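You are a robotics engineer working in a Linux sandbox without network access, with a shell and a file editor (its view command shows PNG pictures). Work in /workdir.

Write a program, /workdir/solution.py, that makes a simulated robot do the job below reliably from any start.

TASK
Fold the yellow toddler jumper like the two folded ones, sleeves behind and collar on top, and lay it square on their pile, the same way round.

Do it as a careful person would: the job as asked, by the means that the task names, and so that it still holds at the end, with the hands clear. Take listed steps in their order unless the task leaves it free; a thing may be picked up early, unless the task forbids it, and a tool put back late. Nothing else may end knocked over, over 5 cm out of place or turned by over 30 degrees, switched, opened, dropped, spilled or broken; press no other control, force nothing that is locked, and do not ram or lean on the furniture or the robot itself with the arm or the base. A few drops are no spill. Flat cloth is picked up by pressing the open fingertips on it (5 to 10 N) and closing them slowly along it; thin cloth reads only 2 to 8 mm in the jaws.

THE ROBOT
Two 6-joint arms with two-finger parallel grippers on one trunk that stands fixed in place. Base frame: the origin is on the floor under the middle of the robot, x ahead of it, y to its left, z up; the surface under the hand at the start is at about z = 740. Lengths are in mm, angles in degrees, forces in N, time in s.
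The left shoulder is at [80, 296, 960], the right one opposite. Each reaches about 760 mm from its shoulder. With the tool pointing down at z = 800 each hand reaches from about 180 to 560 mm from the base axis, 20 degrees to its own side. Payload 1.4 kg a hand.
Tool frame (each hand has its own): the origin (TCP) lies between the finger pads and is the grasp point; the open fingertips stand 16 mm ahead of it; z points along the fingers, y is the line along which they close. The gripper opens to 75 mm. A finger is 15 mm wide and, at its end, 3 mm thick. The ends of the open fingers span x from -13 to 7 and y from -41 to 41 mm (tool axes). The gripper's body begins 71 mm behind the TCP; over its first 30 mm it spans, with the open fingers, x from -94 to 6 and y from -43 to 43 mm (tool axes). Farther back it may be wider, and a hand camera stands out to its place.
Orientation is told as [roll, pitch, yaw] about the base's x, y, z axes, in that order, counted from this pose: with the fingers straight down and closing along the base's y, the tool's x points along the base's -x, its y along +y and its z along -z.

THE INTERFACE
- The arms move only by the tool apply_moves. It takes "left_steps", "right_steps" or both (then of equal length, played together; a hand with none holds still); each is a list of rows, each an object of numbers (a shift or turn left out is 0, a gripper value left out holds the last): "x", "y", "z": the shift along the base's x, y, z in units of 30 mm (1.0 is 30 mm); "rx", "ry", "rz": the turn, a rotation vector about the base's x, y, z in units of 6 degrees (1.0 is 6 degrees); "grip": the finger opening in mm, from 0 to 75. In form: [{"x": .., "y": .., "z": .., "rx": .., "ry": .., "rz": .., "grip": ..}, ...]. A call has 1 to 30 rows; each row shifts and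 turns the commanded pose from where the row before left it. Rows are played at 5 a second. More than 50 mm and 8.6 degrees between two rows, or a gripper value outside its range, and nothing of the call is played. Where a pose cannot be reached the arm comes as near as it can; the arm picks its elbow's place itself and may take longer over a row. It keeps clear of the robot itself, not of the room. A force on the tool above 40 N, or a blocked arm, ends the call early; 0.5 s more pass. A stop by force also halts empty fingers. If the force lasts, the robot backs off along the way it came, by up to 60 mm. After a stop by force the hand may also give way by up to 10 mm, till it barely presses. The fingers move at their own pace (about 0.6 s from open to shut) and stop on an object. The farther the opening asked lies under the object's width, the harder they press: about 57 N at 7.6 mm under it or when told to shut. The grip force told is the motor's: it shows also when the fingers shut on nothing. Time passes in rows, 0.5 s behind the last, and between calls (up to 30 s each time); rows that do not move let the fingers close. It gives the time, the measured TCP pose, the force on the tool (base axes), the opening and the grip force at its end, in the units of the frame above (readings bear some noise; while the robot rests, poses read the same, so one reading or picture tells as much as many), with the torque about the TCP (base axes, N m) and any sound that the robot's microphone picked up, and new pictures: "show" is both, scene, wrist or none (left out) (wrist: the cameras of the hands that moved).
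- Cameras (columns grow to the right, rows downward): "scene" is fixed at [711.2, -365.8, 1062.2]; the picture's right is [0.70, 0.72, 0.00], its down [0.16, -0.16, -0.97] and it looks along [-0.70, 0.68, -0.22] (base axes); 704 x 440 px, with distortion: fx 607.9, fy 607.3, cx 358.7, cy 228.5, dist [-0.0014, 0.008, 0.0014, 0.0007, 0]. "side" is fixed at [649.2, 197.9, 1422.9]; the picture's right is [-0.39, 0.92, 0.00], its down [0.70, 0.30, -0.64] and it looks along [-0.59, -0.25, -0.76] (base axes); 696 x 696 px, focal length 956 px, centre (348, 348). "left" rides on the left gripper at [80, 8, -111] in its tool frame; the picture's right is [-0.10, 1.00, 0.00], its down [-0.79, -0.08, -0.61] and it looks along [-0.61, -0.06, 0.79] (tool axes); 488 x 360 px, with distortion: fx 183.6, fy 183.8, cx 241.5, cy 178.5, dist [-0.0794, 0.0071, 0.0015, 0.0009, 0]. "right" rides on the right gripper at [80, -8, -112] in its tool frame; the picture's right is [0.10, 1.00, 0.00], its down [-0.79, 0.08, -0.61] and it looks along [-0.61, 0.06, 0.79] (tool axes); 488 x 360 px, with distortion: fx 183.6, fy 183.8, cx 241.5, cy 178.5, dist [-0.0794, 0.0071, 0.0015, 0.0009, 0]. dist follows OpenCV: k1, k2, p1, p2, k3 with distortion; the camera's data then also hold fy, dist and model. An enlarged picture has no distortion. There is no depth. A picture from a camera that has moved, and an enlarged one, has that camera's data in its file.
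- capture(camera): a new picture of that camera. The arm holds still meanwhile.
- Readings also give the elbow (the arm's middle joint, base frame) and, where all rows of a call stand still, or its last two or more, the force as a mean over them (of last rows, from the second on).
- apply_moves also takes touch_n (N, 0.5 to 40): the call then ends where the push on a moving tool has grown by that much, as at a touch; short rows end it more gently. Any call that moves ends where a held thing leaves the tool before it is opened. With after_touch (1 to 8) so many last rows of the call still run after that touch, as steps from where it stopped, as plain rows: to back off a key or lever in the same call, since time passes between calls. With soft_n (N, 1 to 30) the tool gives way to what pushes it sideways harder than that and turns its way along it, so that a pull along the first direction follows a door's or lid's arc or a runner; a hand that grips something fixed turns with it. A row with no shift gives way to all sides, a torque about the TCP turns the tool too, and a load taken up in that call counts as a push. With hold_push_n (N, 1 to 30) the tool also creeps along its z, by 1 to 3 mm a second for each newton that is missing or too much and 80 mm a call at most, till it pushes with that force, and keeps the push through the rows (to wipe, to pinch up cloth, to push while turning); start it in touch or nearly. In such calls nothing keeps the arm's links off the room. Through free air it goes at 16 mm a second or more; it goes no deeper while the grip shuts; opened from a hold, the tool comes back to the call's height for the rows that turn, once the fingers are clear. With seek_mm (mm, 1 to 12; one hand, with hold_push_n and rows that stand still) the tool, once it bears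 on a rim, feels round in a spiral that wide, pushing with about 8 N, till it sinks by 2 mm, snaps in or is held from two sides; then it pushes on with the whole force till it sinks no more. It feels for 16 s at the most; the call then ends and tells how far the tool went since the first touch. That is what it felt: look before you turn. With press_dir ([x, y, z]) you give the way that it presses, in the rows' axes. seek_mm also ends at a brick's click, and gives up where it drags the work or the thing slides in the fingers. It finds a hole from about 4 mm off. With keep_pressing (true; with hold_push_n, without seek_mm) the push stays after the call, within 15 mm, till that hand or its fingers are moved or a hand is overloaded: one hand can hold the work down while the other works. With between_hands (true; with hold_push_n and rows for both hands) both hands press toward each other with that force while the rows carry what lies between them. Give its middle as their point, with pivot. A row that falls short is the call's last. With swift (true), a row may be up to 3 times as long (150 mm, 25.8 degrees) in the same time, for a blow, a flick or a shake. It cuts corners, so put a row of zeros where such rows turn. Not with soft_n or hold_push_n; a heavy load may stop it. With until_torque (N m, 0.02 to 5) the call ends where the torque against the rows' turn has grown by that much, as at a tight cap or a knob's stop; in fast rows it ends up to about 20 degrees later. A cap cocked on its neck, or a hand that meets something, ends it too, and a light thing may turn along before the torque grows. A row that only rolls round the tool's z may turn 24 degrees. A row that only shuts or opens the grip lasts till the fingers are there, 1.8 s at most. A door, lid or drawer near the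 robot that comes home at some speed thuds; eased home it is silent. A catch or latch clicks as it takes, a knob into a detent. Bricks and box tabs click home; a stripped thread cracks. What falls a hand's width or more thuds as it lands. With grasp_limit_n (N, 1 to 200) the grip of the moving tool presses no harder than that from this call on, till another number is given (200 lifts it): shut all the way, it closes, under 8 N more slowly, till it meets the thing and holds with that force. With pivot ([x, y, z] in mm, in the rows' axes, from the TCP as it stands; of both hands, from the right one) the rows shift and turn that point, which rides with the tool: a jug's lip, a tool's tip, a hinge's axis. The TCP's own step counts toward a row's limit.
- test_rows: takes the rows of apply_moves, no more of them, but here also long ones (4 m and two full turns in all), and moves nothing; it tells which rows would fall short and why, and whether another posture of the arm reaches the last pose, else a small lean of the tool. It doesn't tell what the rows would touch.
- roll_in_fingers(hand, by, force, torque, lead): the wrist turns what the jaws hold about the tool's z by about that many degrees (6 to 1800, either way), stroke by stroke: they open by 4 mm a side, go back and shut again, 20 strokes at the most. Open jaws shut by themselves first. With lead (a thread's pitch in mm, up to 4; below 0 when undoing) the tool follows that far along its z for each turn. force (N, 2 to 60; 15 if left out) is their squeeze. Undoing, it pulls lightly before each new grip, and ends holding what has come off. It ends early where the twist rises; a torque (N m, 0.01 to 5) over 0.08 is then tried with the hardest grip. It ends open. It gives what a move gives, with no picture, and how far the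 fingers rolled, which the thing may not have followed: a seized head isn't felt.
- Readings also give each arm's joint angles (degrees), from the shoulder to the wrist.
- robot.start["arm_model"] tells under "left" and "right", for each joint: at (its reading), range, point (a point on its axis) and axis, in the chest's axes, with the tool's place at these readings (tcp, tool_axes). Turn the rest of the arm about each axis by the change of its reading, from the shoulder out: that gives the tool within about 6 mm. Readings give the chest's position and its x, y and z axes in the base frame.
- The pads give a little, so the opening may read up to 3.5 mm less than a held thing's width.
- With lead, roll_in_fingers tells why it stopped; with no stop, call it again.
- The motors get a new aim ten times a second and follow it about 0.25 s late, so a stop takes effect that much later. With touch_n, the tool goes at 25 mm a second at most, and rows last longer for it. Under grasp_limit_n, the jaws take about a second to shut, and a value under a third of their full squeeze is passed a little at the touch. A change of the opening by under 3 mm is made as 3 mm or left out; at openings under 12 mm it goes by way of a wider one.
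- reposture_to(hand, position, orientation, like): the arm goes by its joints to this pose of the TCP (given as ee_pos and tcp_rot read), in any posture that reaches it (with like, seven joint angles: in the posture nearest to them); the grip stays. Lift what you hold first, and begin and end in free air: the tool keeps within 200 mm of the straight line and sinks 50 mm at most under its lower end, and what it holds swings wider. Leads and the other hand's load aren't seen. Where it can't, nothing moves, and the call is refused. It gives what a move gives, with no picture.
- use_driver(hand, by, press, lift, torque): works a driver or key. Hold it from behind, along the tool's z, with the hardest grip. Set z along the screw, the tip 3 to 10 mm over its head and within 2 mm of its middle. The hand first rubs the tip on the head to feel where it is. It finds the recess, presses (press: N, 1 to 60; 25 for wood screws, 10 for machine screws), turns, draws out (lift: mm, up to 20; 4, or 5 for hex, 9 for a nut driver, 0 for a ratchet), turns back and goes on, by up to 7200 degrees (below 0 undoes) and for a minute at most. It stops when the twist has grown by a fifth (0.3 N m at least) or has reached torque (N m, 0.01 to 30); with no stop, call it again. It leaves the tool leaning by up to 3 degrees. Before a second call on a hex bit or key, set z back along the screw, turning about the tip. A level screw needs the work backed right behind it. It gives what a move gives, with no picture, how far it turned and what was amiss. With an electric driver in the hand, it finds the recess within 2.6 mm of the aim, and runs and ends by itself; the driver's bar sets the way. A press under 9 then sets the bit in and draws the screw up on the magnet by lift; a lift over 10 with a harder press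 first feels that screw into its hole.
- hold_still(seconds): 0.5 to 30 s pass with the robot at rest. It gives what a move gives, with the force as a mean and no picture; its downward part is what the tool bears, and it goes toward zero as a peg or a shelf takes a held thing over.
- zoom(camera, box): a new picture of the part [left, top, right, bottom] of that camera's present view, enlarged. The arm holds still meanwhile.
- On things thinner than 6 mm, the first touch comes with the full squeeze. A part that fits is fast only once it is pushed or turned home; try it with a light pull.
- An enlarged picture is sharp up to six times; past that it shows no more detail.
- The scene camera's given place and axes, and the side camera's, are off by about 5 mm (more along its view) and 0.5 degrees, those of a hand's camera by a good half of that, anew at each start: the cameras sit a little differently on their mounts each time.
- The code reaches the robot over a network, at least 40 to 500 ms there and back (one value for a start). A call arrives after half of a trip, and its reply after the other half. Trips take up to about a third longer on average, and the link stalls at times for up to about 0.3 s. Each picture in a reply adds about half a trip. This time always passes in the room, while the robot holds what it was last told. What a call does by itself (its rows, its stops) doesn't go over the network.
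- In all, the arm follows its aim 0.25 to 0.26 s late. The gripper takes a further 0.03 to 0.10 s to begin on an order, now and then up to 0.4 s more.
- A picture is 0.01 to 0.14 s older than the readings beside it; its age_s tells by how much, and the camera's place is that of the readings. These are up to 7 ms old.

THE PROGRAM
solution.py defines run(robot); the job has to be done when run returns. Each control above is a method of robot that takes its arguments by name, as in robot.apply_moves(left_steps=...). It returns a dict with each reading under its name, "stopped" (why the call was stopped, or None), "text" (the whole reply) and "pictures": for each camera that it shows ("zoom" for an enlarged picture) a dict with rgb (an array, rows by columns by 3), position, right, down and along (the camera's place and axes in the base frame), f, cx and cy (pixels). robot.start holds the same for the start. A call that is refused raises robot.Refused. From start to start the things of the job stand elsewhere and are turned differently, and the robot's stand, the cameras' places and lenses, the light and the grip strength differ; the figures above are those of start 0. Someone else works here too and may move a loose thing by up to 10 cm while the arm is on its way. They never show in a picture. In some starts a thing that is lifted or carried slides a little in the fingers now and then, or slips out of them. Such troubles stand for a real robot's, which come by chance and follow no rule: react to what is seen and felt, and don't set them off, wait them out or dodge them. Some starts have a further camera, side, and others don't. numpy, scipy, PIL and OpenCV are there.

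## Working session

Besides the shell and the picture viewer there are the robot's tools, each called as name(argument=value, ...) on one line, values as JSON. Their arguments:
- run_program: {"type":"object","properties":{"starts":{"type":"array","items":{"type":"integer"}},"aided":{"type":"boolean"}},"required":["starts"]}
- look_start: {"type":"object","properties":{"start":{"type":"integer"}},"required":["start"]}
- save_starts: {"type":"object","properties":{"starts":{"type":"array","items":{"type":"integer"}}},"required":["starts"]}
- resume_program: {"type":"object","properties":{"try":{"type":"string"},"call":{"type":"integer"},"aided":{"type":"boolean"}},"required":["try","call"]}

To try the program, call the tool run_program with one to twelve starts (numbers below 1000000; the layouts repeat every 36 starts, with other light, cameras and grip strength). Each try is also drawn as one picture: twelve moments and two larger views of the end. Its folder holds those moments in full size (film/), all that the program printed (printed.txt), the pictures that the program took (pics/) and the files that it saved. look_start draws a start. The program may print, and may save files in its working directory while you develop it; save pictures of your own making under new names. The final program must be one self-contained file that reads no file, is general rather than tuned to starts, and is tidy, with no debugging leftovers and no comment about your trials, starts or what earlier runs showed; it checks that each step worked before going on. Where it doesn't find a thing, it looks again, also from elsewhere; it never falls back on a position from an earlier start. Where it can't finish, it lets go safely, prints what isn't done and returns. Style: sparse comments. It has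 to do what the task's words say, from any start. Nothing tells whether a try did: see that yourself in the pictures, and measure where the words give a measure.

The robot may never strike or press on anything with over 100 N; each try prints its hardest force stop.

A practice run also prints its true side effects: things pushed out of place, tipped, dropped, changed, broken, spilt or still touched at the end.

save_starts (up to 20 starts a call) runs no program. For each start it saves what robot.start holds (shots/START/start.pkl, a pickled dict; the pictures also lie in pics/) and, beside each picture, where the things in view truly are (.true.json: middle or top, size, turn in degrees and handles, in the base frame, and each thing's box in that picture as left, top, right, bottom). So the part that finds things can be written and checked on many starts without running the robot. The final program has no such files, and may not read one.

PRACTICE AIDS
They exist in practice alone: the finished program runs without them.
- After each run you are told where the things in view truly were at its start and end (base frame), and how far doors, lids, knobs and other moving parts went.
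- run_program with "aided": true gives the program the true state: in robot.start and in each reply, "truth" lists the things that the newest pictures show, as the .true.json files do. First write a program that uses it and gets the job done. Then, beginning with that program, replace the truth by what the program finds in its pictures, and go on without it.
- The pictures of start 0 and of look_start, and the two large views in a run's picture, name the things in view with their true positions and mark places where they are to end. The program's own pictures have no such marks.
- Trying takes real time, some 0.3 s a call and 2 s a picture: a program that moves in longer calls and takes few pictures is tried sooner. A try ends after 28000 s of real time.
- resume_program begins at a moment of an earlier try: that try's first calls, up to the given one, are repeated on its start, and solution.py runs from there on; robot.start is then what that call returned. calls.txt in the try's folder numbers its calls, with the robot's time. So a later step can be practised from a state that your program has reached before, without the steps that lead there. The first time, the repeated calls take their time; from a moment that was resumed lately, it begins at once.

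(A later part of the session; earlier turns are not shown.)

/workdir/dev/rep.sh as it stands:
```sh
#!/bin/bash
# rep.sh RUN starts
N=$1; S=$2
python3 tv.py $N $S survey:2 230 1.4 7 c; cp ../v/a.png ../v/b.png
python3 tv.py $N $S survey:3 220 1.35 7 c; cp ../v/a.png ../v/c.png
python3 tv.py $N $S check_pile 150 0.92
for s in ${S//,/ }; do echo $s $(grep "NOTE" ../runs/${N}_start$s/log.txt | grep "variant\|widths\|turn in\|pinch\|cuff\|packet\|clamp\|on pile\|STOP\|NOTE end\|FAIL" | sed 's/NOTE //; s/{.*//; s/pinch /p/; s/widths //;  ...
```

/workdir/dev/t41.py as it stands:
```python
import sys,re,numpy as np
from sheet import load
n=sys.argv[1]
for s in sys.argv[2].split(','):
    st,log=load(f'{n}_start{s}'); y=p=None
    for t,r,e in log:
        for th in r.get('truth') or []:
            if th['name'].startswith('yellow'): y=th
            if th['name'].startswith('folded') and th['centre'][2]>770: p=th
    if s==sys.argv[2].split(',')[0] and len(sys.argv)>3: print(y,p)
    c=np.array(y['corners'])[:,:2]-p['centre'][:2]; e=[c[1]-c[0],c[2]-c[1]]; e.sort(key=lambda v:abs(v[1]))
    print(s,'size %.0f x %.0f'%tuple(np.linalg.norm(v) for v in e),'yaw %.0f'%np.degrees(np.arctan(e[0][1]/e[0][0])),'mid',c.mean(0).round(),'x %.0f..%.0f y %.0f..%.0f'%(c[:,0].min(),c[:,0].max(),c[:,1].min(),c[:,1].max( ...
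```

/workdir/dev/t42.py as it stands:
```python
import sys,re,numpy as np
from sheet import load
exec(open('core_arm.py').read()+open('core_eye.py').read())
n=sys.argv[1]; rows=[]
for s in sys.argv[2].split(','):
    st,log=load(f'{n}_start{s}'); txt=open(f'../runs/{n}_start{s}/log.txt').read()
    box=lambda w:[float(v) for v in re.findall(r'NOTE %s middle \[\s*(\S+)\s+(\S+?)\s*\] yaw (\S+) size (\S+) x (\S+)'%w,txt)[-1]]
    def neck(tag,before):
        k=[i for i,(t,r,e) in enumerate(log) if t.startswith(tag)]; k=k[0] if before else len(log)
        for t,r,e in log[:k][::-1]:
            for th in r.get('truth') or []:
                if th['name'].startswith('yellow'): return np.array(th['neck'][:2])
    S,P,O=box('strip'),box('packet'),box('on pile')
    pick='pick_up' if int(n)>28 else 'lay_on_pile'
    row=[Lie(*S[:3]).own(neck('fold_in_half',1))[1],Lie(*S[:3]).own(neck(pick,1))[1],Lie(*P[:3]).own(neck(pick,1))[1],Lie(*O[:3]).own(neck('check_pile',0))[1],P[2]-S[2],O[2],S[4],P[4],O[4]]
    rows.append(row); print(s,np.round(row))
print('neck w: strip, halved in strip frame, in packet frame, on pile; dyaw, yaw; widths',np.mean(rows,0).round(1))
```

```bash
cd /workdir/dev && S=96,97,98,99,100,101,102,103,104,105,106,107; ./rep.sh 030 $S; python3 t41.py 030 $S; python3 t42.py 030 96,97,98,100,101,102,103,104,105,106,107; tail -42 ../runs/030_start99/log.txt | cut -c1-220
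```

```text
96 variant 2 -20 ;p0 [3.6,3.3];p0 [2.1,2.7];[[157,164,182,172,158,134,125],[157,174,192,202,183,169,125]];left [165. 182. 145. 1.];p0 [2.7];right [180. 200. 168. -17.];p0 [4.2];[[96,87,78,80,78,75,74],[90,87,85,85,84,86,85]];p0 [3.9,3.9];packet [545. 29.] yaw 12.1 size 178 x 183 out 12;clamp 9.3;end 30 50;on pile [ 349. -508.] yaw 0.6 size 171 x 182 out 8 off [ 2. -4.];
97 variant 1 -14 ;p0 [3.7,3.5];p0 [2.1,2.1];[[156,179,195,193,167,152,123],[161,186,210,211,192,176,133]];left [180. 199. 166. -16.];p0 [4.6];right [180. 212. 168. -29.];p0 [3.9];[[94,80,76,78,81,85,87],[91,88,86,87,94,87,86]];cuff right [258. 81.];p0 [3.9];[[90,80,77,78,79,84,87],[96,94,93,92,89,89,88]];p0 [1.6,2.8];packet [537. 30.] yaw 17.3 size 177 x 188 out 9;clamp 8.5;end 30 50;on pile [ 300. -607.] yaw 3.0 size 171 x 183 out 6 off [ 4. -1.];
98 variant 1 -14 ;p0 [3.3,3.3];p0 [2.6,2.4];[[162,171,196,191,171,157,128],[153,177,193,202,183,165,146]];left [180. 198. 166. -15.];p0 [3.7];right [180. 199. 168. -16.];p0 [3.5];[[90,89,85,88,87,91,91],[91,87,85,86,87,90,92]];p0 [2.2,2.4];packet [535. 23.] yaw 15.2 size 177 x 199 out 11;clamp 9.0;end 30 50;on pile [ 396. -550.] yaw 3.5 size 173 x 196 out 7 off [0. 3.];
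99 variant 2 -20 ;p0 [3.9,3.9];p0 [2.0,2.2];[[153,171,192,196,167,150,119],[163,185,202,205,180,162,133]];left [180. 197. 160. -14.];p0 [4.2];right [180. 205. 168. -22.];p0 [4.5];[[87,84,78,82,79,79,81],[88,85,87,88,92,97,99]];p0 [2.2,3.1];packet [544. 20.] yaw 11.4 size 172 x 185 out 12;clamp 10.4;end 8 36;FAILED Stopped('out of reach') [('do',839),('lay_on_pile',813),('move',399),('play',388),('play',386)];
100 variant 1 -20 ;p0 [3.8,2.5];p0 [2.0,2.0];[[155,186,206,217,200,179,129],[156,187,204,212,189,167,126]];left [180. 213. 160. -30.];p0 [5.0];right [180. 208. 168. -25.];p0 [4.0];[[95,85,82,82,92,86,87],[89,87,86,85,87,89,89]];cuff left [256. 78.];p0 [4.0];[[92,85,84,84,84,88,91],[89,87,86,86,87,89,91]];p0 [1.8,3.5];packet [538. 18.] yaw 14.1 size 176 x 188 out 9;clamp 9.0;end 30 50;on pile [ 396. -462.] yaw -1.5 size 169 x 184 out 10 off [ 0. -8.];
101 variant 1 -20 ;p0 [3.6,3.6];p0 [2.6,2.6];[[155,182,196,202,183,165,129],[163,189,208,214,190,168,129]];left [180. 203. 160. -20.];p0 [4.1];right [180. 212. 168. -29.];p0 [3.6];[[95,86,79,80,80,82,81],[91,87,85,86,89,92,94]];p0 [1.9,3.6];packet [533. 24.] yaw 14.2 size 175 x 190 out 9;clamp 9.6;end 30 50;on pile [ 338. -550.] yaw 0.6 size 170 x 185 out 9 off [-10. -0.];
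102 variant 2 -14 ;p0 [3.4,3.5];p0 [2.1,2.6];[[166,184,205,209,183,161,129],[152,167,182,185,163,149,119]];left [180. 210. 166. -27.];p0 [4.2];right [180. 188. 168. -5.];p0 [2.9];[[92,83,82,83,86,91,94],[83,84,83,81,83,84,81]];p0 [3.2,3.7];packet [552. 21.] yaw 15.7 size 180 x 184 out 8;clamp 9.0;end 30 50;on pile [ 304. -554.] yaw 0.2 size 175 x 182 out 7 off [-0. -2.];
103 variant 0 -20 ;p0 [2.6,3.6];p0 [2.0,2.0];[[148,178,199,208,193,173,121],[162,175,195,192,175,162,132]];left [180. 208. 160. -25.];p0 [4.2];right [180. 196. 168. -13.];p0 [4.0];[[85,81,76,77,79,83,86],[97,95,92,91,94,96,98]];p0 [1.8,2.1];packet [537. 15.] yaw 12.3 size 170 x 189 out 12;clamp 9.4;end 8 50;on pile [ 293. -451.] yaw -0.8 size 168 x 189 out 10 off [-5. 2.];
104 variant 2 -14 ;p0 [3.4,3.2];p0 [2.2,2.2];[[167,179,205,200,178,163,133],[152,169,182,190,165,147,121]];left [170. 206. 156. -23.];p0 [3.8];right [180. 189. 168. -6.];p0 [4.0];[[92,87,84,85,89,94,98],[86,85,83,82,80,82,81]];p0 [2.0,4.0];packet [539. 22.] yaw 15.7 size 174 x 188 out 9;clamp 21.4;STOP the fingers did not shut evenly on the fold;packet [542. 24.] yaw 17.6 size 172 x 189 out 8;clamp 8.6;end 30 50;on pile [ 386. -454.] yaw 3.0 size 170 x 191 out 11 off [-10. 0.];
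105 variant 1 -14 ;p0 [3.5,2.6];p0 [2.4,2.2];[[159,181,198,191,175,161,132],[153,171,196,207,192,178,172]];left [180. 201. 166. -18.];p0 [4.2];right [180. 205. 168. -22.];p0 [2.9];[[92,80,73,74,76,81,80],[85,85,82,82,112,81,78]];cuff right [248. 101.];p0 [3.7];[[92,79,73,74,76,80,80],[87,86,83,84,81,80,79]];p0 [1.8,3.5];packet [544. 29.] yaw 17.7 size 176 x 173 out 11;clamp 9.0;end 30 50;on pile [ 345. -555.] yaw 0.1 size 169 x 175 out 8 off [-2. -3.];
106 variant 1 -14 ;p0 [3.2,3.2];p0 [2.5,2.5];[[155,176,193,197,181,169,118],[158,190,205,208,189,168,131]];left [180. 202. 166. -19.];p0 [4.3];right [165. 205. 153. -22.];p0 [3.6];[[88,78,77,77,88,80,76],[83,84,81,82,87,91,90]];cuff left [261. 73.];p0 [2.9];[[92,84,80,81,80,80,81],[78,81,80,82,88,91,91]];p0 [2.9,3.2];packet [546. 25.] yaw 11.1 size 169 x 182 out 9;clamp 19.4;STOP the fingers did not shut evenly on the fold;packet [550. 25.] yaw 12.8 size 169 x 182 out 9;clamp 8.6;end 30 50;on pile [ 299. -562.] yaw -0.5 size 171 x 183 out 8 off [ 0. -4.];
107 variant 1 -14 ;p0 [3.6,3.6];p0 [1.8,2.2];[[153,172,192,199,178,166,119],[159,185,204,206,186,169,134]];left [180. 201. 166. -18.];p0 [4.3];right [180. 206. 168. -23.];p0 [4.3];[[88,83,81,83,108,87,87],[87,89,89,90,94,94,94]];cuff left [254. 96.];p0 [3.2];[[88,83,80,84,84,85,87],[90,89,89,91,93,94,94]];p0 [1.8,4.3];packet [530. 19.] yaw 8.5 size 167 x 191 out 11;clamp 10.1;end 30 50;on pile [ 290. -549.] yaw 1.8 size 165 x 183 out 10 off [-3. 7.];
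96 size 149 x 189 yaw -3 mid [-2. -1.] x -85..76 y -92..97 top 833.0 neck [94. -3.]
97 size 150 x 188 yaw -2 mid [-2.  1.] x -83..75 y -90..98 top 829.0 neck [89.  2.]
98 size 156 x 204 yaw -3 mid [-6.  6.] x -90..78 y -93..111 top 827.0 neck [89.  1.]
99 size 157 x 184 yaw -4 mid [-6.  7.] x -88..74 y -87..97 top 826.0 neck [83.  5.]
100 size 147 x 191 yaw -10 mid [-2. -6.] x -80..85 y -109..86 top 826.0 neck [ 81. -10.]
101 size 163 x 190 yaw -0 mid [-13.   2.] x -94..69 y -98..93 top 827.0 neck [70. -7.]
102 size 151 x 200 yaw -10 mid [-5.  2.] x -85..81 y -103..96 top 828.0 neck [91. -2.]
103 size 169 x 192 yaw -2 mid [-9.  3.] x -88..81 y -100..96 top 827.0 neck [78. -3.]
104 size 147 x 205 yaw -7 mid [-13.   2.] x -91..62 y -100..105 top 829.0 neck [79. -4.]
105 size 151 x 169 yaw -2 mid [-4.  2.] x -86..77 y -82..87 top 828.0 neck [83. -8.]
106 size 155 x 184 yaw -6 mid [-8.  2.] x -86..73 y -93..91 top 828.0 neck [ 84. -15.]
107 size 159 x 173 yaw -0 mid [-0.  4.] x -85..81 y -84..96 top 826.0 neck [75. 11.]
96 [ -1.   7.   2.  -0.   0.   1. 164. 183. 182.]
97 [  4.  11.   1.   0.   3.   3. 171. 188. 183.]
98 [ -6.  -2.  -7.  -9.   2.   4. 176. 199. 196.]
100 [  1.   6.  -2.   0.   2.  -2. 173. 188. 184.]
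101 [ -5.  -0.  -9. -12.   3.   1. 171. 190. 185.]
102 [  5.  14.   3.  -2.   4.   0. 168. 184. 182.]
103 [  4.   6.   3.  -5.   2.  -1. 174. 189. 189.]
104 [  1.   3.  -6.  -9.   4.   3. 171. 189. 191.]
105 [  4.  10.   4.  -7.   3.   0. 160. 173. 175.]
106 [ -4.   1.  -6.  -6.   4.  -0. 167. 182. 183.]
107 [ -3.  -6.  -3.   3.  -2.   2. 176. 191. 183.]
neck w: strip, halved in strip frame, in packet frame, on pile; dyaw, yaw; widths [  0.    4.5  -1.7  -4.2   2.4   0.9 170.1 186.9 184.8]
    r 4 tip [453.5  68.6 809.8] [16.5, 38.1, -64.5] err [-1.2  1.6  3. ] F [-0.6, 0.1, 0.2] w 66.1 0.1
NOTE moved? 73 [ 5.1  6.8 34.5]
#71 pick_up apply_moves t=193.0 real 1557 
    r 7 tip [453.   67.5 760.6] [15.8, 38.2, -64.5] err [14.3 16.7 38.8] F [-0.6, -1.4, 7.8] w 66.1 0.1
#72 pick_up apply_moves t=196.2 real 1656 
    r 10 tip [478.3  75.7 766.4] [13.3, 39.5, -66.2] err [ 8.  16.3 43.4] F [-1.8, -1.0, 8.4] w 10.4 47.9
NOTE clamp 10.4
#73 pick_up apply_moves t=199.9 real 1813 
    r 14 tip [525.7  83.8 990.7] [50.5, 27.6, -46.6] err [ -3.9  -2.  -16.6] F [-1.9, -0.7, -1.3] w 9.8 44.1
#74 carry_to_pile apply_moves t=204.1 real 1923 
    r 17 tip [ 398.6 -407.9  988.9] [49.0, 22.8, -62.0] err [-3.8  0.2 -6.4] F [-0.6, 1.0, -0.8] w 9.8 44.1
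#75 carry_to_pile/look apply_moves t=205.4 real 1952 
    r 3 tip [ 398.5 -408.2  989. ] [49.0, 22.7, -62.0] err [-3.9 -0.1 -6.3] F [0.5, 0.3, -1.6] w 9.8 44.5
NOTE pile moved? 83 [2.6 4. ]
test right hand would fall short: row 1 (row 1: the arm would meet the robot's body; short by 25.0 mm and 1.0 degrees; no clear posture reaches the last pose from here; it does with the tool turned by [11.
test right hand would fall short: row 1 (row 1: the arm would meet the robot's body; short by 20.0 mm and 2.0 degrees; no clear posture reaches the last pose from here; it does with the tool turned by [-7.
test right hand would fall short: row 1 (row 1: the arm would meet the robot's body; short by 16.0 mm and 2.0 degrees; no clear posture reaches the last pose from here; it does with the tool turned by [8.0
test right hand would fall short: row 1 (row 1: the arm would meet the robot's body; short by 10.0 mm and 1.0 degrees; no clear posture reaches the last pose from here; it does with the tool turned by [-2.
test right hand would fall short: row 1 (row 1: the arm would meet the robot's body; short by 16.0 mm and 1.0 degrees; no clear posture reaches the last pose from here; it does with the tool turned by [6.0
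test right hand would fall short: row 1 (row 1: the arm would meet the robot's body; short by 12.0 mm and 1.0 degrees; no clear posture reaches the last pose from here; it does with the tool turned by [-4.
test right hand would fall short: row 1 (row 1: the arm would meet the robot's body; short by 6.0 mm and 1.0 degrees; no clear posture reaches the last pose from here; it does with the tool turned by [-3.0
test every row is in reach
NOTE end 8 36
#76 lay_on_pile apply_moves t=211.2 real 2082 
    r 14 tip [ 309.7 -411.9  879.7] [37.5, 26.6, -67.5] err [ 2.  -3.6 -1. ] F [1.3, -1.0, -1.3] w 9.8 43.7
#77 lay_on_pile apply_moves t=214.2 real 2235 
    r 10 tip [ 227.9 -414.   803.4] [16.4, 32.4, -80.7] err [10.9 -3.7  6.9] F [0.2, -0.8, 3.2] w 9.8 43.1
#78 lay_on_pile apply_moves t=215.8 real 2289 
    r 4 tip [ 205.7 -411.   801.1] [13.8, 33.5, -82.2] err [ 7.1 -0.5  2.6] F [0.8, -0.2, 1.5] w 36.4 0.3
#79 lay_on_pile apply_moves t=216.9 real 2302 stopped in row 2 (right hand): the arm was blocked (arm near the robot's body); the commanded pose is now the measured one
    r 5 tip [ 206.4 -410.6  803.5] [14.1, 33.7, -82.2] err [  8.   -0.5 -64.3] F [-0.4, 0.2, 0.5] w 36.1 0.0
#80 lay_on_pile apply_moves t=217.9 real 2311 
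    r 5 tip [ 206.4 -410.6  803.5] [14.1, 33.7, -82.2] err [  8.   -0.5 -64.3] F [0.0, 0.7, 0.6] w 36.1 0.0
    | right hand out of reach, approached as far as the arm can: row 1 (row 1: the arm would meet the robot's body; short by 12.0 mm and 1.0 degrees)
NOTE FAILED Stopped('out of reach') [('do', 839), ('lay_on_pile', 813), ('move', 399), ('play', 388), ('play', 386)]
#81 set_down apply_moves t=219.0 real 2323 
    l 2 tip [327.7 287.1 908. ] [-0.9, 0.7, -11.7] err [-0.3  0.5 -2.4] F [0.6, -0.8, 0.1] w 36.1 0.1
    r 2 tip [ 206.2 -410.1  803.4] [14.1, 33.8, -82.2] err [-0.5 -0.4  0.6] F [0.5, -0.7, 1.3] w 36.1 0.4
#82 set_down apply_moves t=220.1 real 2333 
    l 2 tip [327.7 287.1 908. ] [-0.9, 0.7, -11.7] err [-0.3  0.5 -2.4] F [0.0, -0.3, 0.4] w 36.1 0.1
    r 2 tip [ 206.2 -410.1  803.4] [14.1, 33.8, -82.2] err [ -0.3  -0.8 -67.1] F [-0.3, -0.8, 0.6] w 36.1 0.0
    | right hand out of reach, approached as far as the arm can: row 1 (row 1: the arm would meet the robot's body; short by 34.0 mm and 0.0 degrees)
```

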